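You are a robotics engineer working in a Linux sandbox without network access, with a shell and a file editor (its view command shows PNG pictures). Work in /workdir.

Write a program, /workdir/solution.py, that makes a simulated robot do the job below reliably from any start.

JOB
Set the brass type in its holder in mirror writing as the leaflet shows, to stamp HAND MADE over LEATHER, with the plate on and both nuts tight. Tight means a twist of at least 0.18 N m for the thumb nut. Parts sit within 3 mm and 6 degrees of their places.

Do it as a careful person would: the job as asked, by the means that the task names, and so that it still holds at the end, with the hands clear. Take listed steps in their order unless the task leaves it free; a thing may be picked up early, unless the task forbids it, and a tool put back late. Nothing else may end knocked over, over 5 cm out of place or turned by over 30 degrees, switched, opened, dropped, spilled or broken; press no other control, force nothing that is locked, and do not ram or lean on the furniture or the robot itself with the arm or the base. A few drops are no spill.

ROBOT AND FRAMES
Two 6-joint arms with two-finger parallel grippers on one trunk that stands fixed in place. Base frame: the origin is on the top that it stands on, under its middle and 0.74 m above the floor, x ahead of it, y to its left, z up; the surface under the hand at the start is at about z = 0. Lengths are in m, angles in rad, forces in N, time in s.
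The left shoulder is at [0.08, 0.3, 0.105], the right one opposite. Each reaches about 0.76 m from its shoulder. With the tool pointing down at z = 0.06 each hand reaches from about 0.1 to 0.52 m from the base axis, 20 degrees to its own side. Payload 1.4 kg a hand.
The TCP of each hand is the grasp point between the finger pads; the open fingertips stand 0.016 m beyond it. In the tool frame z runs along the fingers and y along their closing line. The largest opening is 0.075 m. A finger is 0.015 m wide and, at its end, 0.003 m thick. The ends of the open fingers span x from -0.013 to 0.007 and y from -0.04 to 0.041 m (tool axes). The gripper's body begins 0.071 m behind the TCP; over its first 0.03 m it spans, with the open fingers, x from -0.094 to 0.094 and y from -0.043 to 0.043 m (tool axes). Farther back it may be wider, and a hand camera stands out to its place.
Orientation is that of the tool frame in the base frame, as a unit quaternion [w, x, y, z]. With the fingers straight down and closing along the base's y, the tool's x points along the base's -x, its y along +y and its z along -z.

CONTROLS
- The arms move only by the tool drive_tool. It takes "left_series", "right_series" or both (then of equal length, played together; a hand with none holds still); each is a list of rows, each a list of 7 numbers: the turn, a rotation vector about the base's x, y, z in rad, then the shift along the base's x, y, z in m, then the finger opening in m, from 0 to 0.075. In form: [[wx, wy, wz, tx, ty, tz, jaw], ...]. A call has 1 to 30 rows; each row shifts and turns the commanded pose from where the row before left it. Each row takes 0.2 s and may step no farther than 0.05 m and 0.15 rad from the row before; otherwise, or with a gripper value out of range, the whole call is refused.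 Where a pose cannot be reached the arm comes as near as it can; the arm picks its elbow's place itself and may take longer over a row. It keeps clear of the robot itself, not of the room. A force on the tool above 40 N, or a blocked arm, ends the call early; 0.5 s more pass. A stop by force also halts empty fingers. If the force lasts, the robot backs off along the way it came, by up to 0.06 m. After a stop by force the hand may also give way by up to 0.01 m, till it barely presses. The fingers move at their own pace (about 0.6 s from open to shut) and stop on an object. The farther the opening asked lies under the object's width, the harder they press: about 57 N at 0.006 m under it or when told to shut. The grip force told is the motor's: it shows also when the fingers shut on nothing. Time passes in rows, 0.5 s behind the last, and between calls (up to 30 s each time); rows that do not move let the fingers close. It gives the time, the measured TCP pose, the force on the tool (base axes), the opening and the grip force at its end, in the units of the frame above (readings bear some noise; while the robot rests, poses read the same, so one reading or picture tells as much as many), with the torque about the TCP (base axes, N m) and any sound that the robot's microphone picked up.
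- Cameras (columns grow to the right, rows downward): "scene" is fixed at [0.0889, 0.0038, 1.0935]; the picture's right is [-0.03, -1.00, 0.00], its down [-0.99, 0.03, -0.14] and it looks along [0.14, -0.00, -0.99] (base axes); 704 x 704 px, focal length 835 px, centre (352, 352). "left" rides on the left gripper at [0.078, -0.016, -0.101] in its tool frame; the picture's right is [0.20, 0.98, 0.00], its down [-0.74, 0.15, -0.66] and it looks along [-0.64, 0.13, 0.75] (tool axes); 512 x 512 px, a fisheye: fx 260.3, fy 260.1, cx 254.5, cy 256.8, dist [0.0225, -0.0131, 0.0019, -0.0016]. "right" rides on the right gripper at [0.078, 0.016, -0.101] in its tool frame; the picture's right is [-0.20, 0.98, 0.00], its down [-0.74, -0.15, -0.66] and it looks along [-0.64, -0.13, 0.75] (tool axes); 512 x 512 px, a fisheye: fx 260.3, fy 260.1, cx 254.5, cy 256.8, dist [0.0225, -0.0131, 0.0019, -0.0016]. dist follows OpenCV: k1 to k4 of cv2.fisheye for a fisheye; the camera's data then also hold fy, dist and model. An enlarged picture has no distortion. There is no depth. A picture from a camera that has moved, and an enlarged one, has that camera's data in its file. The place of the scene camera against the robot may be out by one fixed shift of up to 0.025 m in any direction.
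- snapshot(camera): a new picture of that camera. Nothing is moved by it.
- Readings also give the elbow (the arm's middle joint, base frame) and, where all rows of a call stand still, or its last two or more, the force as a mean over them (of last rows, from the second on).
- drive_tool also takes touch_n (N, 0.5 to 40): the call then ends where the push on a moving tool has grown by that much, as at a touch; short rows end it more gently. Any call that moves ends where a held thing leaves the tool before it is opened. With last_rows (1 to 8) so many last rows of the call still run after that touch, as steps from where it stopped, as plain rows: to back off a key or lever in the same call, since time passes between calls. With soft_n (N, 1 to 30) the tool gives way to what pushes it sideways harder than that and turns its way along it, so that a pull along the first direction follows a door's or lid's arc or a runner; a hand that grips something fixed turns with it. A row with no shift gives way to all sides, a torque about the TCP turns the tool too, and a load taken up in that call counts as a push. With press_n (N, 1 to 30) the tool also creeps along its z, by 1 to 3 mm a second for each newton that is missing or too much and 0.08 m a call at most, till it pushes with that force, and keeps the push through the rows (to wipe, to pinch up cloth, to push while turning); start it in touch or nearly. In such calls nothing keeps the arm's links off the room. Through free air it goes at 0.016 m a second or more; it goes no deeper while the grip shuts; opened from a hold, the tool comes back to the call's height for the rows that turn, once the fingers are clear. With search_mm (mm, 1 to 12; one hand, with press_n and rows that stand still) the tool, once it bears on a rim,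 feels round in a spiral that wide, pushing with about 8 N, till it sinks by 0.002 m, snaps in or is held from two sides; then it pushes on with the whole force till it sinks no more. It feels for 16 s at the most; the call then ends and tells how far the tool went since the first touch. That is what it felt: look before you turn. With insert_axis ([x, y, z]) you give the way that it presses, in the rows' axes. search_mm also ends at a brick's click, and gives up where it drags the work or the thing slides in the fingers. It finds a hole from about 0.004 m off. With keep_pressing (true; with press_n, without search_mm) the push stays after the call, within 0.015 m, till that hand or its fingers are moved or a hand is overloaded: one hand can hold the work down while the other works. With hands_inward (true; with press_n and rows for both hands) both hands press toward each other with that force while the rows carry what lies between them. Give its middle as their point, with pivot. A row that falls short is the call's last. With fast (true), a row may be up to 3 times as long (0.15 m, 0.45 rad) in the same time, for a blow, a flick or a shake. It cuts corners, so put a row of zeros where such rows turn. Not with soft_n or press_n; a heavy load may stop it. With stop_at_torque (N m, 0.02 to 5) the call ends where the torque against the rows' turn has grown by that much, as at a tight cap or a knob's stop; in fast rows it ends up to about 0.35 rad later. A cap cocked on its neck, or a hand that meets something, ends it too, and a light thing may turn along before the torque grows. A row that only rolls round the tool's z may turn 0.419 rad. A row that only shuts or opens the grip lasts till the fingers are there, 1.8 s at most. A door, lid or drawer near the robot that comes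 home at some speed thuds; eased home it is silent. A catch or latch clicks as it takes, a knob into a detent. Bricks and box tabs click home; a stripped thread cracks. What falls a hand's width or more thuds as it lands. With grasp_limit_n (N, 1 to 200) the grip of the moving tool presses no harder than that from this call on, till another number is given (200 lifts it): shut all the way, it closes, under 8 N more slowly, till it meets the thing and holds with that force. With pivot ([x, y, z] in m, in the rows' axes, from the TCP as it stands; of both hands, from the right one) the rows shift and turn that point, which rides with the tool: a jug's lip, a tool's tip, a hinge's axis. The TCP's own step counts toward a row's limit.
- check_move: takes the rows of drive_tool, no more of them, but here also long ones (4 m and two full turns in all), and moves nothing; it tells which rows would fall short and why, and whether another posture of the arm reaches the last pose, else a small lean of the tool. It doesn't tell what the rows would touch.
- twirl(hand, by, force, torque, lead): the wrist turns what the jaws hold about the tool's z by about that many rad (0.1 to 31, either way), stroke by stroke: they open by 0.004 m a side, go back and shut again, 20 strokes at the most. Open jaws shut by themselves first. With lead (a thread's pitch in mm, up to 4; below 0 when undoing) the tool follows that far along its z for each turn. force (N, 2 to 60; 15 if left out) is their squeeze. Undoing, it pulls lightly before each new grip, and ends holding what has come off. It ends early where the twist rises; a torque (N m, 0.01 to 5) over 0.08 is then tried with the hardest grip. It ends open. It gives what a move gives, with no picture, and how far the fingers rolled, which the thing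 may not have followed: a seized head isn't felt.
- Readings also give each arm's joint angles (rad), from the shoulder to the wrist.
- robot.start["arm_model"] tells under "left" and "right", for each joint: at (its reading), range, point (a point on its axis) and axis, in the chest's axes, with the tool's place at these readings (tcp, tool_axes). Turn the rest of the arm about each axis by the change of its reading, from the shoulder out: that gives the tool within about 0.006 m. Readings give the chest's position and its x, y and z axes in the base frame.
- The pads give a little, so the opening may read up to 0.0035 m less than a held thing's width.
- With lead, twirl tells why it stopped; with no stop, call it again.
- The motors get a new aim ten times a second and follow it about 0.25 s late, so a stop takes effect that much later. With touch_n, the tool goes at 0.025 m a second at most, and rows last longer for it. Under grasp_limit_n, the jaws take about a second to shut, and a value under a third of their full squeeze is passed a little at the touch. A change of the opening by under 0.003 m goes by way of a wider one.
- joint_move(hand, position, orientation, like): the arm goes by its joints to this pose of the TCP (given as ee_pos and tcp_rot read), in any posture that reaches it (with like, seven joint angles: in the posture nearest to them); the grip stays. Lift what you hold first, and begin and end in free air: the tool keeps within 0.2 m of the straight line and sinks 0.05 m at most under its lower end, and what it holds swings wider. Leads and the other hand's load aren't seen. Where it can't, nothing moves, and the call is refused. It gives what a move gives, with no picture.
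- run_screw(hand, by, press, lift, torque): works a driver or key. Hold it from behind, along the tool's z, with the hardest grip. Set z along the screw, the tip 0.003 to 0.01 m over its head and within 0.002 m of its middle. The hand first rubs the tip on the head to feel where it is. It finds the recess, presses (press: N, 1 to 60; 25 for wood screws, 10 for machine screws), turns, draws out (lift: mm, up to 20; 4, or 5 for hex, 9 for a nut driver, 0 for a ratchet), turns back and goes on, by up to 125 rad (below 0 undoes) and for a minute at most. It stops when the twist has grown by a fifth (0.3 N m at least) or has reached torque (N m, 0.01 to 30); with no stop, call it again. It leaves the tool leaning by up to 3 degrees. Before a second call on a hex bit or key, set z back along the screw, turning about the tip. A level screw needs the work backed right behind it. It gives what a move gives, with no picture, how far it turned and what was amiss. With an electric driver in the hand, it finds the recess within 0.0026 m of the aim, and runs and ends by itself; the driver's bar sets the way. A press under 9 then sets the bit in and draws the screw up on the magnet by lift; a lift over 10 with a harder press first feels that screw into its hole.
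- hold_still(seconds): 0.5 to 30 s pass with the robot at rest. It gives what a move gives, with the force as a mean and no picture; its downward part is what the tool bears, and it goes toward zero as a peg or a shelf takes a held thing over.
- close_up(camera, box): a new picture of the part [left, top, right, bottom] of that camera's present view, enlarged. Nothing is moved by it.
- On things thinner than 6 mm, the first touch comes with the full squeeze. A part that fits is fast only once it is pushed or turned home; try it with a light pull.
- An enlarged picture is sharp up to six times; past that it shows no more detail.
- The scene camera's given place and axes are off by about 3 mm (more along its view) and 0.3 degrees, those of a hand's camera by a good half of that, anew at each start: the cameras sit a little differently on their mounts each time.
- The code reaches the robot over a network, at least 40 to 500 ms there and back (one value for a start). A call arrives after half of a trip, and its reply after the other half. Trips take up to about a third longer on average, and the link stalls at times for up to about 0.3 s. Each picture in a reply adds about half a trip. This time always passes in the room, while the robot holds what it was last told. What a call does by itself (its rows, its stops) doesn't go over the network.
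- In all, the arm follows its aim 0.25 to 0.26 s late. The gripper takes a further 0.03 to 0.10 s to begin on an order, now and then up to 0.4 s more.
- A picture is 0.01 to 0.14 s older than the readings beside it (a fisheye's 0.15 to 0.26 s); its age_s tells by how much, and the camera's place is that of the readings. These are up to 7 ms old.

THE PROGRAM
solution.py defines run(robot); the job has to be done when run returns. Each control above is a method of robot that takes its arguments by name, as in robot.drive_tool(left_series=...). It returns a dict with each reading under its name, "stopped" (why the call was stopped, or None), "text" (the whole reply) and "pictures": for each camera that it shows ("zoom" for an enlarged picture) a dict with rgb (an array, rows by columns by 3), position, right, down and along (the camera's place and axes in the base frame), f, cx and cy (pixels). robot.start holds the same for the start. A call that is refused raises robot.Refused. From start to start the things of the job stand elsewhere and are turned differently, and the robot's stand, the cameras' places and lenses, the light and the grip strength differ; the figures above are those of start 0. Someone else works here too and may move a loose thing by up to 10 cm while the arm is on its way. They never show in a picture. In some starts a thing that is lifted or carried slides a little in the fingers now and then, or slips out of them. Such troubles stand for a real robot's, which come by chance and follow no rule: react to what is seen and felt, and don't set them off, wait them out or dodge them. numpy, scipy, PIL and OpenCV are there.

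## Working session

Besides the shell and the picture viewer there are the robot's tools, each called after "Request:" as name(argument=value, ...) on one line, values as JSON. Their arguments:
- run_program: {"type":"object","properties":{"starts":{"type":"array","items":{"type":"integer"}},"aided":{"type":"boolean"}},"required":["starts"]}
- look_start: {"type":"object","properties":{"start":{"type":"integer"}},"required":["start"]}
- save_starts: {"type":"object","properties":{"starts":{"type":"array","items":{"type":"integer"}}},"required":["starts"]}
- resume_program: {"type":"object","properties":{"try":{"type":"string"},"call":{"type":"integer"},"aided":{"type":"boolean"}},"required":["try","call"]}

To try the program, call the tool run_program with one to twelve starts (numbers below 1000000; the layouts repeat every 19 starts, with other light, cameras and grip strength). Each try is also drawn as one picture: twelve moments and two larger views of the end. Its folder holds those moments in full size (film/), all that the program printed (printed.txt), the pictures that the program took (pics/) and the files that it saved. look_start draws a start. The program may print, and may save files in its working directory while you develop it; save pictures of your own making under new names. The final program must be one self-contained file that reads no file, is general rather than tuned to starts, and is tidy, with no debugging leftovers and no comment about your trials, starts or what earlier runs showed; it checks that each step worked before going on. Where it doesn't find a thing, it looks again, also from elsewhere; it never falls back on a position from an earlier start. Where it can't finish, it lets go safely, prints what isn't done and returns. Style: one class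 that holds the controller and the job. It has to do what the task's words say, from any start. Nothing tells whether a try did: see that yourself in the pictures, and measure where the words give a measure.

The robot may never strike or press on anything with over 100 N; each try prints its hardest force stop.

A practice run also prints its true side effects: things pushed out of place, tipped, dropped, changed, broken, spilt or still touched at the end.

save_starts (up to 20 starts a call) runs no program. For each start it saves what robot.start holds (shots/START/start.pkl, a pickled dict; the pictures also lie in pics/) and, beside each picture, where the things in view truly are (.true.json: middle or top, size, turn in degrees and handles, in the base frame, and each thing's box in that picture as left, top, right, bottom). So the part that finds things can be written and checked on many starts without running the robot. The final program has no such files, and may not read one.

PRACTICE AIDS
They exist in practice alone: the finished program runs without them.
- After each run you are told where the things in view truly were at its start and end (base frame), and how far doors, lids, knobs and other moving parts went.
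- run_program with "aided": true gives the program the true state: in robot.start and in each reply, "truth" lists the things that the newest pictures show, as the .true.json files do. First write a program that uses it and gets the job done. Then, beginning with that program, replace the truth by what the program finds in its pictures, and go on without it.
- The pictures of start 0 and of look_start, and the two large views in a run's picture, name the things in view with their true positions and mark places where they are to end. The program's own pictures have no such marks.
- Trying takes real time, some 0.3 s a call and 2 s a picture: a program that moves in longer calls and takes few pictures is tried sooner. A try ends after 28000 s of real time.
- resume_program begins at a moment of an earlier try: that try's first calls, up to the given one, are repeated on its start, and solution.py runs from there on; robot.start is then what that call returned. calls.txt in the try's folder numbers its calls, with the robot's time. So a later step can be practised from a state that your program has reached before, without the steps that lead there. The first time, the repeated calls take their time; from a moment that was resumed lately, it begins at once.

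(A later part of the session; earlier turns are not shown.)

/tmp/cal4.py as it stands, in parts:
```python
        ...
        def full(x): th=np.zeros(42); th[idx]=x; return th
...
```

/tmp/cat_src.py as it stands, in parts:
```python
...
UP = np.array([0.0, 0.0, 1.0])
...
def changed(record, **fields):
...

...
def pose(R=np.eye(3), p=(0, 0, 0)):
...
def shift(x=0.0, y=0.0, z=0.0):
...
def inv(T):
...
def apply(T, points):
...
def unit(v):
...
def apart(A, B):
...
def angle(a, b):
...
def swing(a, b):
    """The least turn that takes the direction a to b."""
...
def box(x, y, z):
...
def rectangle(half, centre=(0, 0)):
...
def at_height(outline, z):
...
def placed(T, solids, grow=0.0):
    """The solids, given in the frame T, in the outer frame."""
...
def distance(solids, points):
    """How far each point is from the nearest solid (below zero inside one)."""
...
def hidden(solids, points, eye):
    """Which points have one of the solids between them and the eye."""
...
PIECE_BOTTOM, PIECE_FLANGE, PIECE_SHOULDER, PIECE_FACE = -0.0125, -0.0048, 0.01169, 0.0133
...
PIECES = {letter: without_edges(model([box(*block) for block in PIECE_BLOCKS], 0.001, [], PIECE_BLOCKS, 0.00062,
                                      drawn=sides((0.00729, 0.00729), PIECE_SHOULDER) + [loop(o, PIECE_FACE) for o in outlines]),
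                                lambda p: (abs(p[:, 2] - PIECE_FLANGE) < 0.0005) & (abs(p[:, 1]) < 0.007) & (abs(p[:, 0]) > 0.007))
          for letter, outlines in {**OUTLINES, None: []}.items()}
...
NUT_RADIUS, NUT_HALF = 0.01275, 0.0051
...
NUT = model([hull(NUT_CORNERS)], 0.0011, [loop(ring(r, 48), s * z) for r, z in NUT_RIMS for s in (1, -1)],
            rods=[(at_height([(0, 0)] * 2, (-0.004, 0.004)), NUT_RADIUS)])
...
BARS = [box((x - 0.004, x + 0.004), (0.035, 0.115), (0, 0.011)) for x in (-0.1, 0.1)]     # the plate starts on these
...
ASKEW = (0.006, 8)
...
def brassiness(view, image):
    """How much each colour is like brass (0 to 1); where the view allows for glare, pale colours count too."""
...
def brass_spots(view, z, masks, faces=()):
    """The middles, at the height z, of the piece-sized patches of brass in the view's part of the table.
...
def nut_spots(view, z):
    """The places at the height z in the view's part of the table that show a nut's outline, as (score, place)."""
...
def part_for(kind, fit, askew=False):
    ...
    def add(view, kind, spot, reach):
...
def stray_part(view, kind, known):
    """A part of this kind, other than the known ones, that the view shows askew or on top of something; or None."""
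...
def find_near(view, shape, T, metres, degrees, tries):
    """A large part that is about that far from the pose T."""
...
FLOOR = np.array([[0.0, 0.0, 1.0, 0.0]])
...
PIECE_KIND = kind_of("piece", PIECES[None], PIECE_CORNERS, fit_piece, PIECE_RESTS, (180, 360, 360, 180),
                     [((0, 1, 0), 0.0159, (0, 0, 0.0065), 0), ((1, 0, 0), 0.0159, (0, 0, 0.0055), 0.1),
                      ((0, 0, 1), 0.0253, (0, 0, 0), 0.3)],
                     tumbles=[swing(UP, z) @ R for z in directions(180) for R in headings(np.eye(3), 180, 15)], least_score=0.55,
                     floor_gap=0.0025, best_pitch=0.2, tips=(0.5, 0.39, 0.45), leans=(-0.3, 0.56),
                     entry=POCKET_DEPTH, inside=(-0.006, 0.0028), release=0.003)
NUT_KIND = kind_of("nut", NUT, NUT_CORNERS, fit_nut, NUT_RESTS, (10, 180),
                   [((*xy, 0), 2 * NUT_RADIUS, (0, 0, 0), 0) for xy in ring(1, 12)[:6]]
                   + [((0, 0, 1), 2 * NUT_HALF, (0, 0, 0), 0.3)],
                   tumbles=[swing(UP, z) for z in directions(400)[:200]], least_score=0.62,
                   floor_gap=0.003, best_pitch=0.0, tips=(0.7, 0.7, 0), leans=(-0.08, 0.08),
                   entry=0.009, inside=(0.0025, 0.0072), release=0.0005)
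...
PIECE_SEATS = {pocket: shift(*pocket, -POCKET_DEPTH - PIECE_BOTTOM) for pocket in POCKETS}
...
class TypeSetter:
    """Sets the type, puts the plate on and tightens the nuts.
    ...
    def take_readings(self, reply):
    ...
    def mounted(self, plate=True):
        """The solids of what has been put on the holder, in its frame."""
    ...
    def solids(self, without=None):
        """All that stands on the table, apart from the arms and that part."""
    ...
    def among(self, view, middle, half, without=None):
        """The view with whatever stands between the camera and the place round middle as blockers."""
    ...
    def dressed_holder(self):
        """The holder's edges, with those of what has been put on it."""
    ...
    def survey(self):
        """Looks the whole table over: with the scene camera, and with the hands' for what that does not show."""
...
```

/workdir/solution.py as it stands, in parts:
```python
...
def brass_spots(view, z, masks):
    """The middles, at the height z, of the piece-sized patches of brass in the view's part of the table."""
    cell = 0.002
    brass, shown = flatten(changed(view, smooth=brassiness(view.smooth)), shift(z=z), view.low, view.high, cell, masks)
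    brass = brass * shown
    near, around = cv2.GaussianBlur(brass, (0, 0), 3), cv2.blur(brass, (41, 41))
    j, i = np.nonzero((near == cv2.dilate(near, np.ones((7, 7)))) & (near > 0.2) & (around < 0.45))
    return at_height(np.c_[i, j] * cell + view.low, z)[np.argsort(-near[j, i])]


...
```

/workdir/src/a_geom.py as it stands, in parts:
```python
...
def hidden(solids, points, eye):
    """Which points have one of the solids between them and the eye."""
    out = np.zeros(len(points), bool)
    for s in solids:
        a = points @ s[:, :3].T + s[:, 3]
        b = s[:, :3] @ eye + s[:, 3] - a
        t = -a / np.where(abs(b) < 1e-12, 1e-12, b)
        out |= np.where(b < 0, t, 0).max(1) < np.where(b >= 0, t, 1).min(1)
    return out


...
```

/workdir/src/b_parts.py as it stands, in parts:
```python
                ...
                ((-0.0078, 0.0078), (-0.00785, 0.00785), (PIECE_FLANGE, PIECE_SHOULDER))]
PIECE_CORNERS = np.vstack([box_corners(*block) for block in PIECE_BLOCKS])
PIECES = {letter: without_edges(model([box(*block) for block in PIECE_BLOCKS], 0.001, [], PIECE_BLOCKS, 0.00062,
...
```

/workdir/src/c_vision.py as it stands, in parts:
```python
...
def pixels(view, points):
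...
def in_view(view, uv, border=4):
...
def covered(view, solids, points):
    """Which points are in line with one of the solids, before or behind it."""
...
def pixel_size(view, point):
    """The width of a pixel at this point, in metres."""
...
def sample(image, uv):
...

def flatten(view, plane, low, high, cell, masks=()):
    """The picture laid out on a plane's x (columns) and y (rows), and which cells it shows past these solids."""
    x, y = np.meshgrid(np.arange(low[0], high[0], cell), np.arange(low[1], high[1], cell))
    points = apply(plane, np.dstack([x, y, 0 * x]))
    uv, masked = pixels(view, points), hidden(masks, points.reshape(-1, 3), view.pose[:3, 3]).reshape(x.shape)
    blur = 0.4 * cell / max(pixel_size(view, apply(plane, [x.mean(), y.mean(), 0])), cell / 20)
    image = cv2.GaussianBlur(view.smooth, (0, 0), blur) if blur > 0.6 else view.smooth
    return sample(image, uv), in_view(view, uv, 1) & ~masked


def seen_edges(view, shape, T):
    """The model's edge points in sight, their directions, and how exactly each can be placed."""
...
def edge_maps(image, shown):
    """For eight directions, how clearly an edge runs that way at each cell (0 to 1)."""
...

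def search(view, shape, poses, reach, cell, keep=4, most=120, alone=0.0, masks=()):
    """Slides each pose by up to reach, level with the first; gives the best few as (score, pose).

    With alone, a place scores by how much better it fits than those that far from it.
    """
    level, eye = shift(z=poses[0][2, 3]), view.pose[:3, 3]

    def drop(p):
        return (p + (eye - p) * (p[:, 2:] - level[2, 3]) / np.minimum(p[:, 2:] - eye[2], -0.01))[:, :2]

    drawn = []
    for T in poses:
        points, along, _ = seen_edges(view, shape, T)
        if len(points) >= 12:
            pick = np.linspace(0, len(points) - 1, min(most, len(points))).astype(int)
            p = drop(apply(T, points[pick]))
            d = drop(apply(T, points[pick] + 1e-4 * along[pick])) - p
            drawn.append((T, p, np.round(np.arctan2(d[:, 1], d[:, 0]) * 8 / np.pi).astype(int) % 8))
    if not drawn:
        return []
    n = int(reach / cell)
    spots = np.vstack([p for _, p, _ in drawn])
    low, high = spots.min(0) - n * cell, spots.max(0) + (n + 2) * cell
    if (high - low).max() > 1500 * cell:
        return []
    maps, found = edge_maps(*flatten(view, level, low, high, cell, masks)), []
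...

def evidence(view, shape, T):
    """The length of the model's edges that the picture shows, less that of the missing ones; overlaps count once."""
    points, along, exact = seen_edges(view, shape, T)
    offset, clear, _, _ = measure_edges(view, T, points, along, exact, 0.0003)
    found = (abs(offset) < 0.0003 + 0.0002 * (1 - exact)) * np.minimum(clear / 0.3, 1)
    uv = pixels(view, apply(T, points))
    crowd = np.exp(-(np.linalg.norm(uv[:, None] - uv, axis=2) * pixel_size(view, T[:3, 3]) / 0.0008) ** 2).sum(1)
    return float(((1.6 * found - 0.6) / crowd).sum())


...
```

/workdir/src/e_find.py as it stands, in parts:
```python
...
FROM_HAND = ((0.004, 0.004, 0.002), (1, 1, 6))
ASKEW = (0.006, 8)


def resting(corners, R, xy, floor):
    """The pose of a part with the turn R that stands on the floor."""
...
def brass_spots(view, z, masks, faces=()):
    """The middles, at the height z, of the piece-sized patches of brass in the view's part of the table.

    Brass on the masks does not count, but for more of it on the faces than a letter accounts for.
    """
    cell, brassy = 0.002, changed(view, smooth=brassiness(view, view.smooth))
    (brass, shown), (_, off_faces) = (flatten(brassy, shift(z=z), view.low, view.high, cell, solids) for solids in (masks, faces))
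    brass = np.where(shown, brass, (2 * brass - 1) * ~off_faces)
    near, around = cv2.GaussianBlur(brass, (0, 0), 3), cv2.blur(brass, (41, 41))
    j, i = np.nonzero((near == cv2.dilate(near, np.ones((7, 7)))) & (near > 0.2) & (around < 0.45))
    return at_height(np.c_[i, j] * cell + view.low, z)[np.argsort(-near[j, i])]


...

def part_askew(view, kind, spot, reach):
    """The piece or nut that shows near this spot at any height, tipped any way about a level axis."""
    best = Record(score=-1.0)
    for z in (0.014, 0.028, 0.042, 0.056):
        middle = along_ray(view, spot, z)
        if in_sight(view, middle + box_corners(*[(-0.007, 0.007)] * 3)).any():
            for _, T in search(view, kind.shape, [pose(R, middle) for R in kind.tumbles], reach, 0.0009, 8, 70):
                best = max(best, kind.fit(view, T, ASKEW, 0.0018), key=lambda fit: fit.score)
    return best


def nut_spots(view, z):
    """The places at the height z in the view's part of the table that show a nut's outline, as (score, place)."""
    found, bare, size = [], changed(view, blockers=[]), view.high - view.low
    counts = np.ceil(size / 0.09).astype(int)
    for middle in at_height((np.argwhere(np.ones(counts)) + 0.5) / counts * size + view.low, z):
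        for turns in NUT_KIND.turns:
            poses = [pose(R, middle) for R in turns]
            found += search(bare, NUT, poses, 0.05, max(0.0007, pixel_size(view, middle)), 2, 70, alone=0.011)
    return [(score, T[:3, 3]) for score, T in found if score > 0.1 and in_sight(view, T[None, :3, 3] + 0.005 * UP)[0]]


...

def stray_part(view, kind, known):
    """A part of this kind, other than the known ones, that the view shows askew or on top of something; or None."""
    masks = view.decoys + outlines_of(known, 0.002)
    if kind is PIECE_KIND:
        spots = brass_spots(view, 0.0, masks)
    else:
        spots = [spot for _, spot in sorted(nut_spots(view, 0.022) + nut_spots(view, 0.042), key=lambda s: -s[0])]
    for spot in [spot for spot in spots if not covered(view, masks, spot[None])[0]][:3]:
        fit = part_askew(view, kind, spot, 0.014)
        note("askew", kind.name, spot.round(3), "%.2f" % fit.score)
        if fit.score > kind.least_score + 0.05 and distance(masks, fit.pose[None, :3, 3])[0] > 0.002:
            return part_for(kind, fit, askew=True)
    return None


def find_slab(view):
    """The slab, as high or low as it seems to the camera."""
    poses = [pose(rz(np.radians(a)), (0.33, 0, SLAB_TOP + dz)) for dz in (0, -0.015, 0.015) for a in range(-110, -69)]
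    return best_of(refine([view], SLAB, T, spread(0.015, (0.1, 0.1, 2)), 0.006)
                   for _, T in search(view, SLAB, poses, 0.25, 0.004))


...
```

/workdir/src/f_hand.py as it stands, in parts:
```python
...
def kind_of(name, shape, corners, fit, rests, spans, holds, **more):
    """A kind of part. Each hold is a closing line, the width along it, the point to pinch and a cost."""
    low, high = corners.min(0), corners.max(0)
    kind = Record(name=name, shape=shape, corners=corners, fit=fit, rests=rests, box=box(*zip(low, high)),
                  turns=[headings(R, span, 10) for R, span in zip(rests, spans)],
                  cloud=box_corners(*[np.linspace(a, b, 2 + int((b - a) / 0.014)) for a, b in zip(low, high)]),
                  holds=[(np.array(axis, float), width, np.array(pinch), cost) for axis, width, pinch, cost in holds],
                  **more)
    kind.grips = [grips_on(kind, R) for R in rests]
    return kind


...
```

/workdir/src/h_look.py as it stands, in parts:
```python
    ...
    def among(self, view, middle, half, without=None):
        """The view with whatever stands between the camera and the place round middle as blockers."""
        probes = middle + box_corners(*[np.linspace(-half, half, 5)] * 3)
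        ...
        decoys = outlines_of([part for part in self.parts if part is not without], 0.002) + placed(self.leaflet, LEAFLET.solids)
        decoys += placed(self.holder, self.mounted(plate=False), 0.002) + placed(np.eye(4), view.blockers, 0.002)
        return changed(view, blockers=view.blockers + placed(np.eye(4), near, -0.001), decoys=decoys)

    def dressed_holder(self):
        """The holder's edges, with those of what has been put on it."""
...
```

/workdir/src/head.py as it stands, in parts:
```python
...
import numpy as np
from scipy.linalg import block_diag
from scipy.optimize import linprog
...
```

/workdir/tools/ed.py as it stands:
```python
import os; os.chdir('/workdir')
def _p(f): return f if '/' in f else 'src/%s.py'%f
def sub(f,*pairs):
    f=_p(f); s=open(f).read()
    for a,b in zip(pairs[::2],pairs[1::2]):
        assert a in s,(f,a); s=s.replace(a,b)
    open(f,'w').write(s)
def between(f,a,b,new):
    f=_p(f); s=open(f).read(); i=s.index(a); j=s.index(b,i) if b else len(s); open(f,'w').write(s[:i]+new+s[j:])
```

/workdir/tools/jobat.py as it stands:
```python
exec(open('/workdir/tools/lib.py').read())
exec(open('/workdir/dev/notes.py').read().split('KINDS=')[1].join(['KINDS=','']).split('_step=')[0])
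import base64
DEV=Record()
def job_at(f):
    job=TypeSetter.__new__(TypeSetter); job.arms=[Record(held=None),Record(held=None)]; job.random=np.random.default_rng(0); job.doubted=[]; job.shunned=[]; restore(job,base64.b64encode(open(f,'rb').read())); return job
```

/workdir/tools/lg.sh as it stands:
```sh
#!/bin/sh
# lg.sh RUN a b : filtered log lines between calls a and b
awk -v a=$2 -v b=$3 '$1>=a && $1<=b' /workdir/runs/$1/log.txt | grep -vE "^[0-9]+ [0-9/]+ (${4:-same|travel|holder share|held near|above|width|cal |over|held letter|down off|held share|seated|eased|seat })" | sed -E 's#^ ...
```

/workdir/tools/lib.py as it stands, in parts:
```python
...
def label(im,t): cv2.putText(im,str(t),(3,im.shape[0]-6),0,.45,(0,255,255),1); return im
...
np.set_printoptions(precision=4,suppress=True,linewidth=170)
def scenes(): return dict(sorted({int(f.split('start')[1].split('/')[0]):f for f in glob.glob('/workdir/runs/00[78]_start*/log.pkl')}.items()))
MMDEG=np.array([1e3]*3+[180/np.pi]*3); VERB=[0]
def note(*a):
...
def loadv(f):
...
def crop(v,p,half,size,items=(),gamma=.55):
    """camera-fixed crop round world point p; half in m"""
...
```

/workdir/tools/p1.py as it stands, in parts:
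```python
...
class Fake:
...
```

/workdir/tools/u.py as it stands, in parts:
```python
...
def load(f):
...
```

View /tmp/m.png

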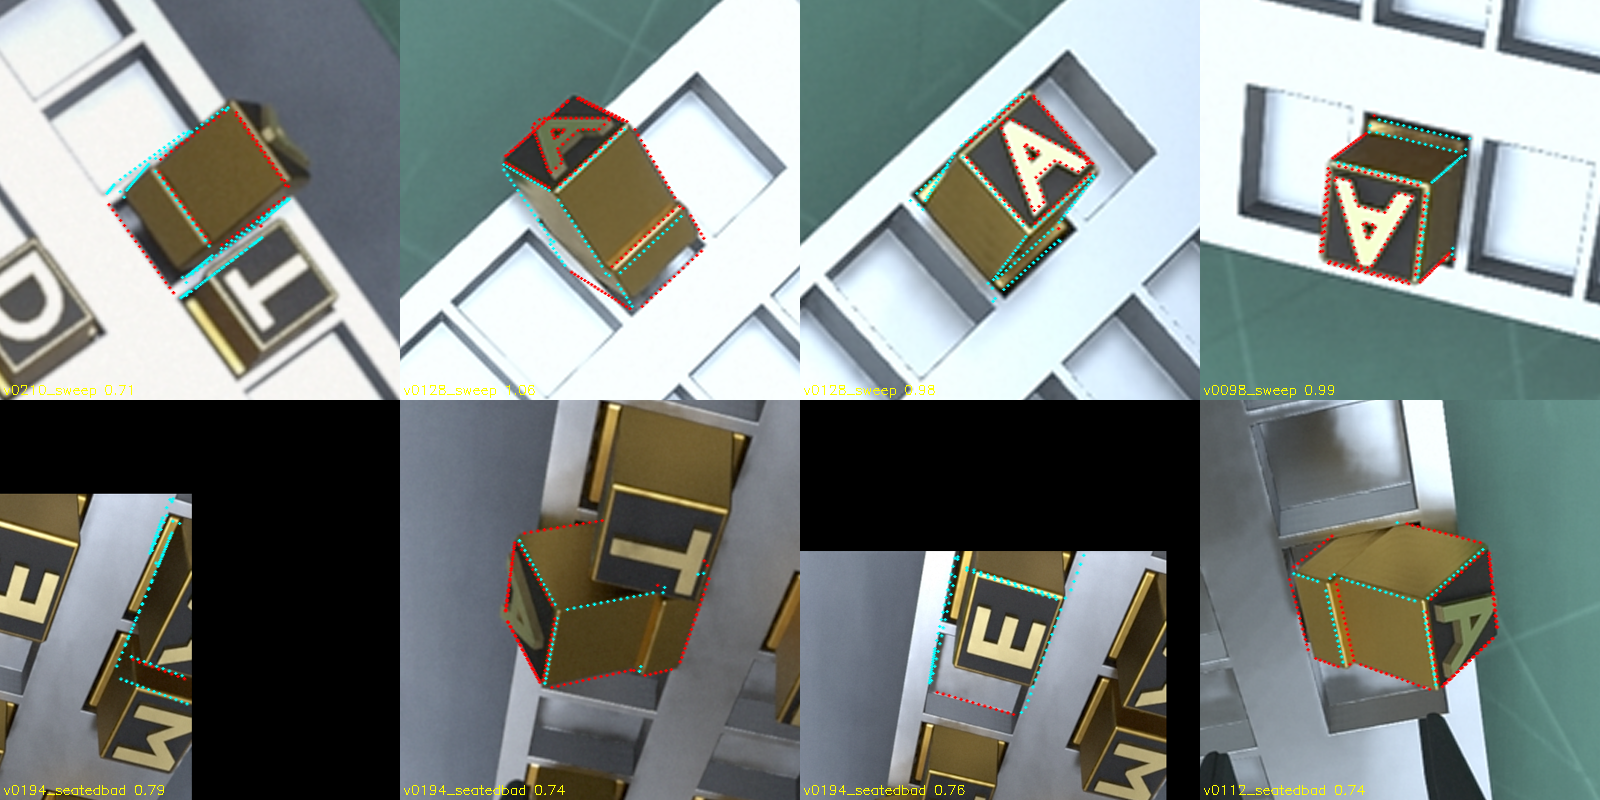

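```bash
cd /workdir && cat > /tmp/ed4.py <<'EOF'
import sys; sys.path.insert(0,'/workdir/tools')
from ed import *
sub('head','from scipy.linalg','from scipy import sparse\nfrom scipy.linalg')
sub('c_vision','''def evidence(view, shape, T):''','''def crowding(points, radius):
    """For each point, about how many of them lie within the radius."""
    return np.exp(-(np.linalg.norm(points[:, None] - points, axis=2) / radius) ** 2).sum(1)


def evidence(view, shape, T):''','''    uv = pixels(view, apply(T, points))
    crowd = np.exp(-(np.linalg.norm(uv[:, None] - uv, axis=2) * pixel_size(view, T[:3, 3]) / 0.0008) ** 2).sum(1)
    return float(((1.6 * found - 0.6) / crowd).sum())''','''    crowd = crowding(pixels(view, apply(T, points)), 0.0008 / pixel_size(view, T[:3, 3]))
    return float(((1.6 * found - 0.6) / crowd).sum())''',
'''            drawn.append((T, p, np.round(np.arctan2(d[:, 1], d[:, 0]) * 8 / np.pi).astype(int) % 8))''','''            drawn.append((T, p, way_of(d)))''',
'''def search(view''','''def way_of(steps):
    """Which of the edge maps' directions each step has."""
    return np.round(np.arctan2(steps[:, 1], steps[:, 0]) * 8 / np.pi).astype(int) % 8


def search(view''',
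'''def flatten(view, plane, low, high, cell, masks=()):
    """The picture laid out on a plane's x (columns) and y (rows), and which cells it shows past these solids."""
    x, y = np.meshgrid(np.arange(low[0], high[0], cell), np.arange(low[1], high[1], cell))
    points = apply(plane, np.dstack([x, y, 0 * x]))
    uv, masked = pixels(view, points), hidden(masks, points.reshape(-1, 3), view.pose[:3, 3]).reshape(x.shape)
    blur = 0.4 * cell / max(pixel_size(view, apply(plane, [x.mean(), y.mean(), 0])), cell / 20)
    image = cv2.GaussianBlur(view.smooth, (0, 0), blur) if blur > 0.6 else view.smooth
    return sample(image, uv), in_view(view, uv, 1) & ~masked''','''def grid_on(plane, low, high, cell):
    """Points on a plane, in columns along its x and rows along its y."""
    x, y = np.meshgrid(np.arange(low[0], high[0], cell), np.arange(low[1], high[1], cell))
    return apply(plane, np.dstack([x, y, 0 * x]))


def flatten(view, plane, low, high, cell, masks=()):
    """The picture laid out on a plane's grid, and which cells it shows past these solids."""
    points = grid_on(plane, low, high, cell)
    uv, blur = pixels(view, points), 0.4 * cell / max(pixel_size(view, points.mean((0, 1))), cell / 20)
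    image = cv2.GaussianBlur(view.smooth, (0, 0), blur) if blur > 0.6 else view.smooth
    return sample(image, uv), in_view(view, uv, 1) & ~hidden(masks, points, view.pose[:3, 3])''')
sub('a_geom','''    out = np.zeros(len(points), bool)''','''    out = np.zeros(points.shape[:-1], bool)''','np.where(b < 0, t, 0).max(1) < np.where(b >= 0, t, 1).min(1)','np.where(b < 0, t, 0).max(-1) < np.where(b >= 0, t, 1).min(-1)')
sub('e_find','''    cell, brassy = 0.002, changed(view, smooth=brassiness(view, view.smooth))
    (brass, shown), (_, off_faces) = (flatten(brassy, shift(z=z), view.low, view.high, cell, solids) for solids in (masks, faces))
    brass = np.where(shown, brass, (2 * brass - 1) * ~off_faces)
''','''    cell = 0.002
    brass, shown = flatten(changed(view, smooth=brassiness(view, view.smooth)), shift(z=z), view.low, view.high, cell)
    masked, on_face = (hidden(solids, grid_on(shift(z=z), view.low, view.high, cell), view.pose[:3, 3]) for solids in (masks, faces))
    brass = shown * np.where(masked, (2 * brass - 1) * on_face, brass)
''','''ASKEW = (0.006, 8)
''','''ASKEW = (0.006, 8)
HEIGHTS = np.arange(0.008, 0.062, 0.0075)       # at which the middle of a part that lies askew is looked for
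MM, TEMPLATE_HALF = 0.001, 19
''')
between('e_find','def part_askew','def nut_spots','''def tumble_templates(kind):
    """For each of the kind's tumbles a row, with cells of a millimetre: its edges by direction, its sides and its face."""
    size = np.full(2, 2 * TEMPLATE_HALF + 1)
    above = Record(pose=pose(np.diag([1, -1, -1]), 0.17 * UP), dist=None, focal=(170, -170), centre=TEMPLATE_HALF,
                   size=size + 9, blockers=[])
    rows = []
    for T in map(pose, kind.tumbles):
        points, along, _ = seen_edges(above, kind.shape, T)
        uv, ahead = (pixels(above, apply(T, p)) for p in (points, points + 1e-4 * along))
        layers = np.zeros((10, *size), np.float32)
        np.add.at(layers, (way_of(ahead - uv), *np.round(uv).astype(int).T[::-1]), 1 / crowding(uv, 0.8))
        face = at_height(rectangle((0.0075, 0.0075)), PIECE_SHOULDER) * (T[2, 2] > 0.1)
        for layer, corners in zip(layers[8:], (kind.corners, face)):
            cv2.fillConvexPoly(layer, cv2.convexHull(np.int32(8 * pixels(above, apply(T, corners)))), 1.0, shift=3)
        layers[8] -= layers[9]
        rows.append(sparse.csr_matrix(layers.ravel()))
    return sparse.vstack(rows)


def tumble_search(view, kind, middle, reach):
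    """The poses round the middle, turned any way, that match the picture's edges and its brass best, as (score, pose)."""
    kind.templates = tumble_templates(kind) if kind.templates is None else kind.templates
    n, plane = round(reach / MM), pose(swing(UP, unit(view.pose[:3, 3] - middle)), middle)
    grid = (plane, np.full(2, -TEMPLATE_HALF - n) * MM, np.full(2, TEMPLATE_HALF + n + 0.5) * MM, MM)
    image, shown = flatten(view, *grid, view.blockers)
    brass, odd = brassiness(view, image), ~covered(view, view.decoys, grid_on(*grid))
    colour = np.array([np.minimum(2 * brass - 1, 0.2 + odd), 0.6 * brass * odd]) * 0.06 * (kind is PIECE_KIND)
    layers = np.float32(np.r_[edge_maps(image, shown) - 0.12, colour] * shown)
    windows = np.lib.stride_tricks.sliding_window_view(layers, (2 * n + 1, 2 * n + 1), (1, 2))
    scores = kind.templates @ windows.reshape(-1, (2 * n + 1) ** 2)
    j, i = np.divmod(scores.argmax(1), 2 * n + 1)
    return [(scores[k].max() / pixel_size(view, middle), plane @ pose(kind.tumbles[k], ((i[k] - n) * MM, (j[k] - n) * MM, 0)))
            for k in np.argsort(-scores.max(1))[:60]]


def part_askew(view, kind, eye, spot, reach):
    """The piece or nut, turned any way, that shows near the ray from the eye through the spot."""
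    view, ground = changed(view, glare=False), placed(np.eye(4), view.ground, 0.004)

    def footing(T):
        """One if a part with this pose would rest on something, and less if it would hang in the air or be inside."""
        below = hidden(ground, T[:3, 3] - 0.012 * UP, T[:3, 3])
        return 1.0 if below and distance(view.ground, T[:3, 3]) > 0.0015 else 0.65

    middles = [m for m in (eye + np.outer((HEIGHTS - eye[2]) / (spot[2] - eye[2]), spot - eye)) if in_view(view, pixels(view, m))]
    found = [(score * footing(T), T) for middle in middles for score, T in tumble_search(view, kind, middle, reach)]
    starts, best = [], Record(score=-1.0, worth=0.0)
    for _, T in sorted(found, key=lambda f: -f[0]):
        if len(starts) < 24 and not any(alike(kind, T, B) for B in starts):
            starts.append(T)
            fit = kind.fit(view, T, ASKEW, 0.0018)
            fit.length = evidence(view, PIECES[fit.letter] if kind is PIECE_KIND else kind.shape, fit.pose)
            fit.worth = fit.length / pixel_size(view, fit.pose[:3, 3]) * max(0.0, fit.score) * footing(fit.pose)
            best = fit if fit.worth > best.worth and fit.length > LEAST else best
    return best


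def alike(kind, A, B):
    """Whether a piece or a nut looks much the same in the two poses."""
    same = np.diag(A[:3, :3].T @ B[:3, :3])
    return apart(A, B) < 0.015 and (min(abs(same[0]), same[2]) if kind is PIECE_KIND else abs(same[2])) > 0.94


LEAST = 20


''')
between('e_find','def stray_part','def find_slab','''def stray_part(view, kind):
    """A part of this kind, other than the view's decoys, that it shows askew or on top of something; or None."""
    if kind is PIECE_KIND:
        spots = brass_spots(changed(view, glare=False), 0.0, view.decoys, view.faces)
    else:
        spots = [spot for _, spot in sorted(nut_spots(view, 0.022) + nut_spots(view, 0.042), key=lambda s: -s[0])
                 if not covered(view, view.decoys, spot)]
    for spot in spots[:4]:
        fit = part_askew(view, kind, view.pose[:3, 3], spot, 0.011)
        note("askew", kind.name, spot.round(3), "%.2f %.0f" % (fit.score, getattr(fit, "length", 0)))
        if fit.score > kind.least_score + 0.05 and distance(view.decoys, fit.pose[:3, 3]) > 0.001:
            return changed(part_for(kind, fit, askew=True), seen_from=view.pose[:3, 3])
    return None


''')
sub('f_hand','box=box(*zip(low, high)),\n','box=box(*zip(low, high)),\n                  templates=None,\n')
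sub('h_look','''        decoys += placed(self.holder, self.mounted(plate=False), 0.002) + placed(np.eye(4), view.blockers, 0.002)
        return changed(view, blockers=view.blockers + placed(np.eye(4), near, -0.001), decoys=decoys)''',
'''        decoys += placed(self.holder, self.mounted(plate=False), 0.002) + placed(np.eye(4), view.blockers, 0.002)
        faces = [s for pocket in self.filled for s in placed(self.holder @ PIECE_SEATS[pocket], [LETTER_FIELD])]
        return changed(view, blockers=view.blockers + placed(np.eye(4), near, -0.001), decoys=decoys, faces=faces,
                       ground=[FLOOR] + solids + placed(self.slab, BARS))''')
sub('b_parts','PIECE_CORNERS = ','LETTER_FIELD = box((-0.006, 0.006), (-0.006, 0.006), (PIECE_SHOULDER, PIECE_FACE))\nPIECE_CORNERS = ')
EOF
python3 /tmp/ed4.py && cat > /tmp/t3.py <<'EOF'
exec(open('/workdir/tools/jobat.py').read())
def state_after(d,n): return min(f for f in glob.glob(d+'/state*.pkl') if int(f[-8:-4])>=n)
def state_before(d,n): return max(f for f in glob.glob(d+'/state*.pkl') if int(f[-8:-4])<=n)
ims=[]
if sys.argv[1]=='real':
  for d,name,kind in [('026_start22','v0210_sweep',0),('026_start26','v0128_sweep',0),('026_start26','v0098_sweep',0),('026_start22','v0194_seatedbad',0),('026_start26','v0112_seatedbad',0),('026_start24','v0662_sweep',1),('026_start24','v0664_sweep',1),('026_start24','v0666_sweep',1)]:
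    kind=[PIECE_KIND,NUT_KIND][kind]
    d='/workdir/runs/'+d; n=int(name[1:5]); v,Ts=loadv(f'{d}/{name}.pkl'); job=job_at(state_after(d,n))
    job.parts=[p for p in job.parts if not p.askew]
    if not hasattr(v,'low'): v.low,v.high=Ts[0][:2,3]-.06,Ts[0][:2,3]+.06
    fit=find_near(changed(v,blockers=v.blockers[:2]),job.dressed_holder(),job.holder,0.005,1,20)
    if fit.share>.5: job.holder=fit.pose
    c=np.r_[(v.low+v.high)/2,0.02]; v=job.among(changed(v,blockers=v.blockers[:2]),c,0.1)
    spots=brass_spots(changed(v,glare=False),0.0,v.decoys,v.faces) if kind is PIECE_KIND else [spot for _, spot in sorted(nut_spots(v, 0.022) + nut_spots(v, 0.042), key=lambda s: -s[0]) if not covered(v, v.decoys, spot)]
    for spot in spots[:4]:
        t0=time.time(); fit=part_askew(v,kind,v.pose[:3,3],spot,0.011)
        if fit.score<0: print(name,'none'); continue
        print(name,'%.2f'%fit.score,'%.2f'%fit.share,'%.0f'%fit.length,fit.letter,apply(inv(job.holder),fit.pose[:3,3]),'%.1f'%(time.time()-t0))
        ims.append(label(crop(v,fit.pose[:3,3],.03,260,[(PIECES[fit.letter] if kind is PIECE_KIND else NUT,fit.pose)],.8),'%s %.2f %.0f'%(name,fit.score,fit.length)))
else:
  rng=np.random.default_rng(int(sys.argv[2])); fs=sorted(glob.glob('/workdir/runs/026_start*/v*_rel.pkl')); rng.shuffle(fs); k=0
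  for f in fs:
    d,name=f.rsplit('/',1); n=int(name[1:5]); v,Ts=loadv(f)
    if not Ts: continue
    job=job_at(state_before(d,n)); T=Ts[0]
    if not job.parts: continue
    part=min(job.parts,key=lambda p:apart(p.pose,T))
    if apart(part.pose,T)>.012 or (sys.argv[1]=='nut')!=(part.kind is NUT_KIND): continue
    if sys.argv[1]=='lying' and T[2,2]>.9: continue
    v=job.among(changed(v,blockers=v.blockers[:2]),T[:3,3],.03,part)
    t0=time.time(); fit=part_askew(v,part.kind,v.pose[:3,3],T[:3,3]+rng.normal(0,.003,3),0.011); k+=1
    if fit.score<0: print(f[-30:],'none'); continue
    ray=unit(T[:3,3]-v.pose[:3,3]); e=fit.pose[:3,3]-T[:3,3]; a=np.degrees(angle(T[:3,2],fit.pose[:3,2]))
    print(f[-26:],'up %.1f'%T[2,2],'%.2f %.2f %3.0f'%(fit.score,fit.share,fit.length),'along %5.1f across %4.1f ang %3.0f'%(e@ray*1e3,np.linalg.norm(e-(e@ray)*ray)*1e3,a),'%.1f'%(time.time()-t0),flush=True)
    if np.linalg.norm(e)>.004: ims.append(label(crop(v,fit.pose[:3,3],.025,260,[(PIECES[fit.letter] if part.kind is PIECE_KIND else NUT,fit.pose)],.8),'%s %.2f %.0f'%(name,fit.score,fit.length)))
    if k>=int(sys.argv[3]): break
while len(ims)%6 or not ims: ims.append(np.zeros((260,260,3),np.uint8))
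cv2.imwrite('/tmp/m_%s.png'%sys.argv[1],np.vstack([np.hstack(ims[i:i+6]) for i in range(0,len(ims),6)]))
EOF
(python3 /tmp/t3.py real > /tmp/o1.txt 2>&1; python3 /tmp/t3.py nut 0 10 >> /tmp/o1.txt 2>&1) & python3 /tmp/t3.py lying 0 16 ; wait; cat /tmp/o1.txt
```

```text
/026_start22/v0317_rel.pkl up -0.1 0.89 0.91  79 along  -1.3 across  0.1 ang   2 10.9
/026_start32/v0362_rel.pkl up -0.0 0.99 0.88  99 along  -5.3 across  1.1 ang   2 5.2
/026_start34/v0335_rel.pkl up 0.0 0.91 0.93  72 along  -3.2 across  0.3 ang   3 2.7
/026_start20/v0242_rel.pkl up -0.1 0.76 0.97  82 along   3.1 across  2.5 ang  18 3.2
/026_start21/v0340_rel.pkl up -0.1 0.88 0.95  93 along  -0.6 across  0.8 ang   6 2.8
/026_start22/v0491_rel.pkl up -0.0 0.92 0.86 116 along  -2.8 across  1.4 ang   9 3.0
/026_start20/v0255_rel.pkl up -1.0 0.76 0.94 105 along   2.4 across  0.9 ang 179 2.7
/026_start20/v0268_rel.pkl up 0.0 0.94 0.95  90 along  -1.2 across  0.4 ang   2 2.5
/026_start20/v0215_rel.pkl up 0.0 0.93 0.90 120 along  -2.5 across  1.8 ang   8 3.2
/026_start21/v0366_rel.pkl up 0.0 0.93 0.96 100 along  -0.6 across  0.4 ang   4 2.6
/026_start20/v0195_rel.pkl up -1.0 0.55 0.81  53 along   8.7 across  3.6 ang 114 3.6
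/026_start21/v0280_rel.pkl up -0.1 0.89 0.90  88 along   1.4 across  0.7 ang  13 3.6
/026_start19/v0268_rel.pkl up -0.0 0.96 0.91 113 along  -0.0 across  0.1 ang   0 2.9
/026_start21/v0282_rel.pkl up 0.0 1.00 0.92 116 along  -0.2 across  0.0 ang   0 4.2
/026_start21/v0519_rel.pkl up 0.0 0.82 1.00  94 along  -0.1 across  0.1 ang   2 3.6
/026_start24/v0396_rel.pkl up -0.1 0.94 0.94  82 along   0.3 across  0.0 ang   0 3.2
v0210_sweep 0.88 0.91 62 None [ 0.0192 -0.0237  0.002 ] 10.4
v0128_sweep 1.09 0.97 99 A [-0.0403  0.0213  0.0158] 4.2
v0128_sweep 0.98 0.95 69 A [0.0537 0.0164 0.0086] 4.5
v0098_sweep 0.99 0.98 82 A [0.0568 0.0168 0.0052] 4.3
v0194_seatedbad 0.61 0.86 74 None [-0.0078 -0.0207  0.028 ] 4.5
v0194_seatedbad 0.70 0.81 45 None [-0.0368  0.0109  0.0241] 4.4
v0112_seatedbad 0.74 0.93 93 None [-0.0385  0.0228  0.0075] 3.7
v0666_sweep none
v0666_sweep none
v0666_sweep none
v0666_sweep none
/026_start34/v0566_rel.pkl up 1.0 0.73 0.68  77 along  -1.6 across  0.1 ang   1 1.9
/026_start32/v0728_rel.pkl up 1.0 0.72 0.66  89 along  -1.1 across  0.2 ang   3 1.5
/026_start32/v0723_rel.pkl up 1.0 0.83 0.79  87 along   1.3 across  0.1 ang   1 1.5
runs/026_start24/v0698_rel.pkl none
/026_start21/v0631_rel.pkl up 1.0 0.80 0.79 103 along  -0.7 across  0.1 ang   2 2.1
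/026_start34/v0441_rel.pkl up 1.0 0.80 0.80  95 along  -1.3 across  0.2 ang   2 2.2
/026_start32/v0712_rel.pkl up -0.0 0.77 0.77  76 along   0.6 across  0.5 ang 179 2.2
/026_start34/v0568_rel.pkl up 1.0 0.73 0.70  86 along   1.2 across  0.1 ang   2 2.2
/026_start34/v0551_rel.pkl up 0.7 0.59 0.55  53 along -90.4 across  7.0 ang 150 2.0
/026_start34/v0555_rel.pkl up 0.7 0.73 0.70  31 along -16.3 across  2.2 ang   0 1.6
```

View /tmp/m_real.png

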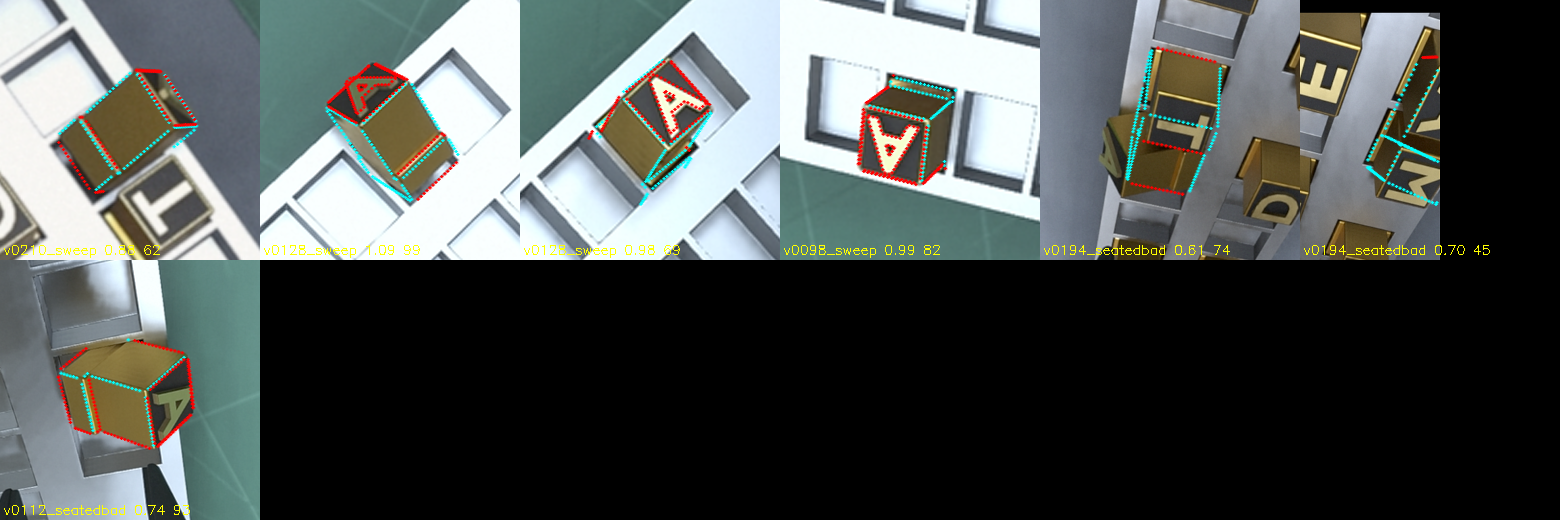

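```bash
cd /workdir && python3 tools/mont.py /tmp/m.png 4 400 runs/026_start24/s0662_sweep.jpg runs/026_start24/s0664_sweep.jpg runs/026_start24/s0666_sweep.jpg runs/026_start24/s0698_rel.jpg runs/026_start34/s0551_rel.jpg runs/026_start34/s0555_rel.jpg runs/026_start20/s0195_rel.jpg runs/026_start20/s0255_rel.jpg; sh tools/lg.sh 026_start34 520 570 "travel|holder share|same" 170 | head -50; sh tools/lg.sh 026_start24 655 672 "travel" 200
```

```text
520 1105 stopped stopped in row 21 (right hand): the torque grew by the amount asked; the commanded pose is now the measured one [-0.4, -0.9, 0.4]
520 1105 stroke False 19 30 23.4 [ 1.8 -0.3  0.3  0.2  0.6  3.4] [ 0.    0.02 -0.02]
524 1112 nut share 0.90 [ 0.15  0.39 -0.4  -1.12 -0.24 -0.19]
545 1135 firm True [0.12 0.1  0.13 0.24 0.26 0.29 0.31 0.29 0.26 0.22 0.17 0.2  0.07 0.09 0.14 0.31 0.4  0.38 0.41]
549 1138 nut share 0.82 [ 0.1   0.25 -0.83 -0.83  0.42 -0.18]
549 1138 take nut right moves 3 cost 6.39 [0.422 0.143 0.013] tool pitch 37 side 16 head -163
551 1150 relocate None None score 0.84 [  1.    1.2   5.4 -46.4 -11.2  -4.6] ASKEW
553 1164 take nut left moves 2 cost 3.90 [0.427 0.145 0.014] tool pitch 21 side 0 head 179
555 1171 relocate None None score 0.98 [ 0.6 -0.1 -1.7  0.3  0.1  1.5] ASKEW
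556 1175 down off [-0.5  0.7  0.   0.  -0.   0.1]
557 1177 width 23.7 of 25.5
559 1178 held near 0.89
559 1178 held share 0.89 n 182 [ 0.27  0.11  0.67  0.21 -0.13 -0.01] y 0.27
559 1178 stage 0 [0.222 0.148 0.022] tip 25 pitch 40 side -0 head 90
563 1187 set down at [-1.2  1.2 -0.2 -0.  -0.4  0.1]
566 1189 relocate None None score 0.84 [ 0.8  1.7  0.9 -0.2 -0.1 -3. ] 
566 1189 above 0.9 moved [1.  0.2 0.1]
566 1189 take nut left moves 1 cost 1.07 [0.223 0.148 0.017] tool pitch 0 side 0 head 57
568 1193 relocate None None score 0.76 [-0.8  2.2 -0.4  0.8 -0.1  0.3] 
568 1193 above -0.5 moved [-0.6  2.5  0.1]
569 1195 down off [ 1.1 -1.3  0.2  0.2  0.1  0.1]
570 1196 width 24.3 of 25.5
659 1694 survey ['nut'] [('B', [0.338, -0.362, 0.024]), ('F', [0.337, -0.266, 0.025]), ('K', [0.396, 0.152, 0.024])]
662 1732 sweep [0.386 0.067] []
664 1741 sweep [0.286 0.066] []
666 1750 askew nut [ 0.322 -0.034  0.042] 0.55
666 1750 askew nut [ 0.396 -0.119  0.042] 0.85
666 1750 sweep [ 0.386 -0.058] [('nut', True, [0.4, -0.12, 0.04])]
668 1774 take nut right moves 2 cost 3.56 [ 0.4  -0.12  0.04] tool pitch 7 side -5 head -86
671 1782 relocate None None score 0.64 [ 10.4   0.9  29.2   0.6 150.3  88.6] ASKEW
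671 1782 take nut right moves 2 cost 3.18 [ 0.41  -0.144  0.057] tool pitch -0 side -4 head -92
```

View /tmp/m.png

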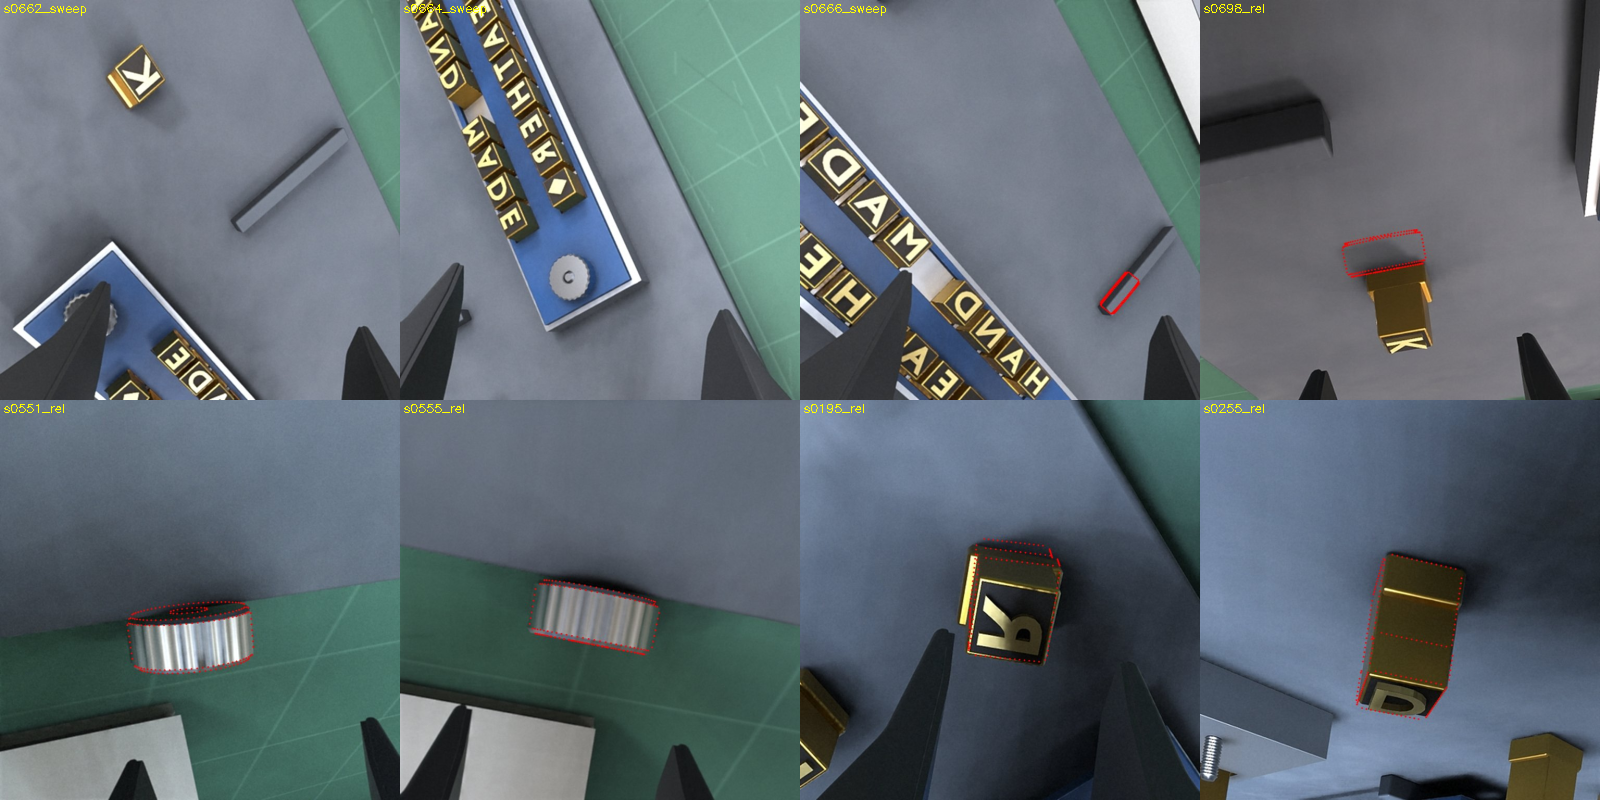

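```bash
cd /workdir && cat > /tmp/t4.py <<'EOF'
exec(open('/workdir/tools/jobat.py').read())
exec(open('/workdir/tools/p1.py').read().split('from lib import *')[1].split('for s,fn')[0])
def knurling(view,T):
    eye=apply(inv(T),view.pose[:3,3]); a=math.atan2(eye[1],eye[0])+np.linspace(-0.9,0.9,48)
    rim=np.array([apply(T,at_height(NUT_RADIUS*np.c_[np.cos(a),np.sin(a)],z)) for z in np.linspace(-0.003,0.003,5)])
    shade=sample(view.smooth,pixels(view,rim)).mean(2); shade=np.sqrt(shade+10)
    ripple=shade-cv2.blur(shade,(7,1))
    return float(np.median(abs(np.median(ripple,axis=0)))), float(np.median(abs(ripple-np.median(ripple,axis=0)))), math.hypot(*unit(eye)[:2]), pixel_size(view,T[:3,3])*1e3
def state_before(d,n): return max(f for f in glob.glob(d+'/state*.pkl') if int(f[-8:-4])<=n)
for f in sorted(glob.glob('/workdir/runs/026_start*/v*_rel.pkl'))+['/workdir/runs/026_start24/v0666_sweep.pkl']:
    d,name=f.rsplit('/',1); n=int(name[1:5])
    if n<430: continue
    v,Ts=loadv(f)
    if not Ts: continue
    L=[l for l in open(d+'/log.txt') if l.split(' ')[0].isdigit() and int(l.split(' ')[0])<n and ' take ' in l]
    if ' nut ' not in L[-1] and 'sweep' not in f: continue
    print(f[-27:],'up %.1f'%Ts[0][2,2],np.round(knurling(v,Ts[0]),3),'ev %.0f'%evidence(v,NUT,Ts[0]))
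for s in (13,15,0,3):
    L=pickle.load(open(scenes()[s],'rb')); job=TypeSetter(Fake(L)); job.take_readings(L['park'])
    for a in job.arms: a.parked=a.calibrated=True
    T=[]; job.sweep=lambda v:T.extend(v); job.survey()
    def best(x): return min(T,key=lambda v:np.linalg.norm((v.low+v.high)/2-x[:2]))
    for p in job.parts:
        if p.kind is NUT_KIND: print(s,p.pose[:3,3].round(3),'up %.1f'%p.pose[2,2],np.round(knurling(best(p.pose[:3,3]),p.pose),3),'ev %.0f'%evidence(best(p.pose[:3,3]),NUT,p.pose))
EOF
python3 /tmp/t4.py
```

```text
s/026_start21/v0631_rel.pkl up 1.0 [0.058 0.045 0.47  0.168] ev 99
s/026_start21/v0732_rel.pkl up 1.0 [0.106 0.066 0.492 0.172] ev 82
s/026_start24/v0473_rel.pkl up 1.0 [0.051 0.02  0.483 0.154] ev 100
s/026_start24/v0507_rel.pkl up 1.0 [0.032 0.022 0.468 0.169] ev 75
s/026_start24/v0599_rel.pkl up -0.2 [0.014 0.025 0.999 0.12 ] ev 26
s/026_start24/v0604_rel.pkl up -0.0 [0.008 0.012 0.995 0.265] ev -3
s/026_start24/v0620_rel.pkl up -0.1 [0.025 0.026 0.999 0.114] ev 30
s/026_start24/v0625_rel.pkl up 0.8 [0.023 0.017 1.    0.229] ev 10
s/026_start24/v0641_rel.pkl up -0.2 [0.021 0.025 0.999 0.116] ev 24
s/026_start24/v0646_rel.pkl up 0.0 [0.008 0.011 1.    0.304] ev -7
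s/026_start24/v0671_rel.pkl up 0.5 [0.01  0.011 0.999 0.119] ev -2
s/026_start24/v0673_rel.pkl up 0.4 [0.013 0.012 1.    0.175] ev 14
s/026_start24/v0675_rel.pkl up -0.5 [0.012 0.02  0.999 0.141] ev 17
s/026_start24/v0677_rel.pkl up -0.9 [0.012 0.018 0.997 0.08 ] ev 35
s/026_start24/v0693_rel.pkl up -0.2 [0.017 0.023 0.999 0.119] ev 29
s/026_start24/v0698_rel.pkl up -0.9 [0.013 0.014 1.    0.248] ev 15
s/026_start32/v0607_rel.pkl up 1.0 [0.029 0.026 0.478 0.166] ev 100
s/026_start32/v0712_rel.pkl up -0.0 [0.797 0.056 0.955 0.135] ev 77
s/026_start32/v0723_rel.pkl up 1.0 [0.068 0.036 0.894 0.151] ev 87
s/026_start32/v0728_rel.pkl up 1.0 [0.035 0.022 0.488 0.159] ev 93
s/026_start34/v0441_rel.pkl up 1.0 [0.049 0.039 0.482 0.154] ev 88
s/026_start34/v0551_rel.pkl up 0.7 [0.918 0.069 0.989 0.163] ev 74
s/026_start34/v0555_rel.pkl up 0.7 [0.41  0.031 0.999 0.159] ev 60
s/026_start34/v0566_rel.pkl up 1.0 [0.036 0.029 0.86  0.163] ev 96
s/026_start34/v0568_rel.pkl up 1.0 [0.028 0.02  0.465 0.158] ev 78
026_start24/v0666_sweep.pkl up 0.5 [0.01  0.015 1.    0.469] ev 8
13 [0.259 0.38  0.005] up 1.0 [0.029 0.024 0.737 0.481] ev 75
15 [ 0.296 -0.233  0.017] up 1.0 [0.062 0.05  0.309 0.442] ev 59
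0 [0.314 0.089 0.017] up 1.0 [0.148 0.07  0.21  0.441] ev 24
0 [ 0.205 -0.401  0.005] up 1.0 [0.023 0.049 0.362 0.465] ev 29
3 [ 0.271 -0.51   0.005] up 1.0 [0.067 0.044 0.839 0.573] ev 53
3 [0.181 0.203 0.017] up 1.0 [0.04  0.032 0.566 0.503] ev 68
```

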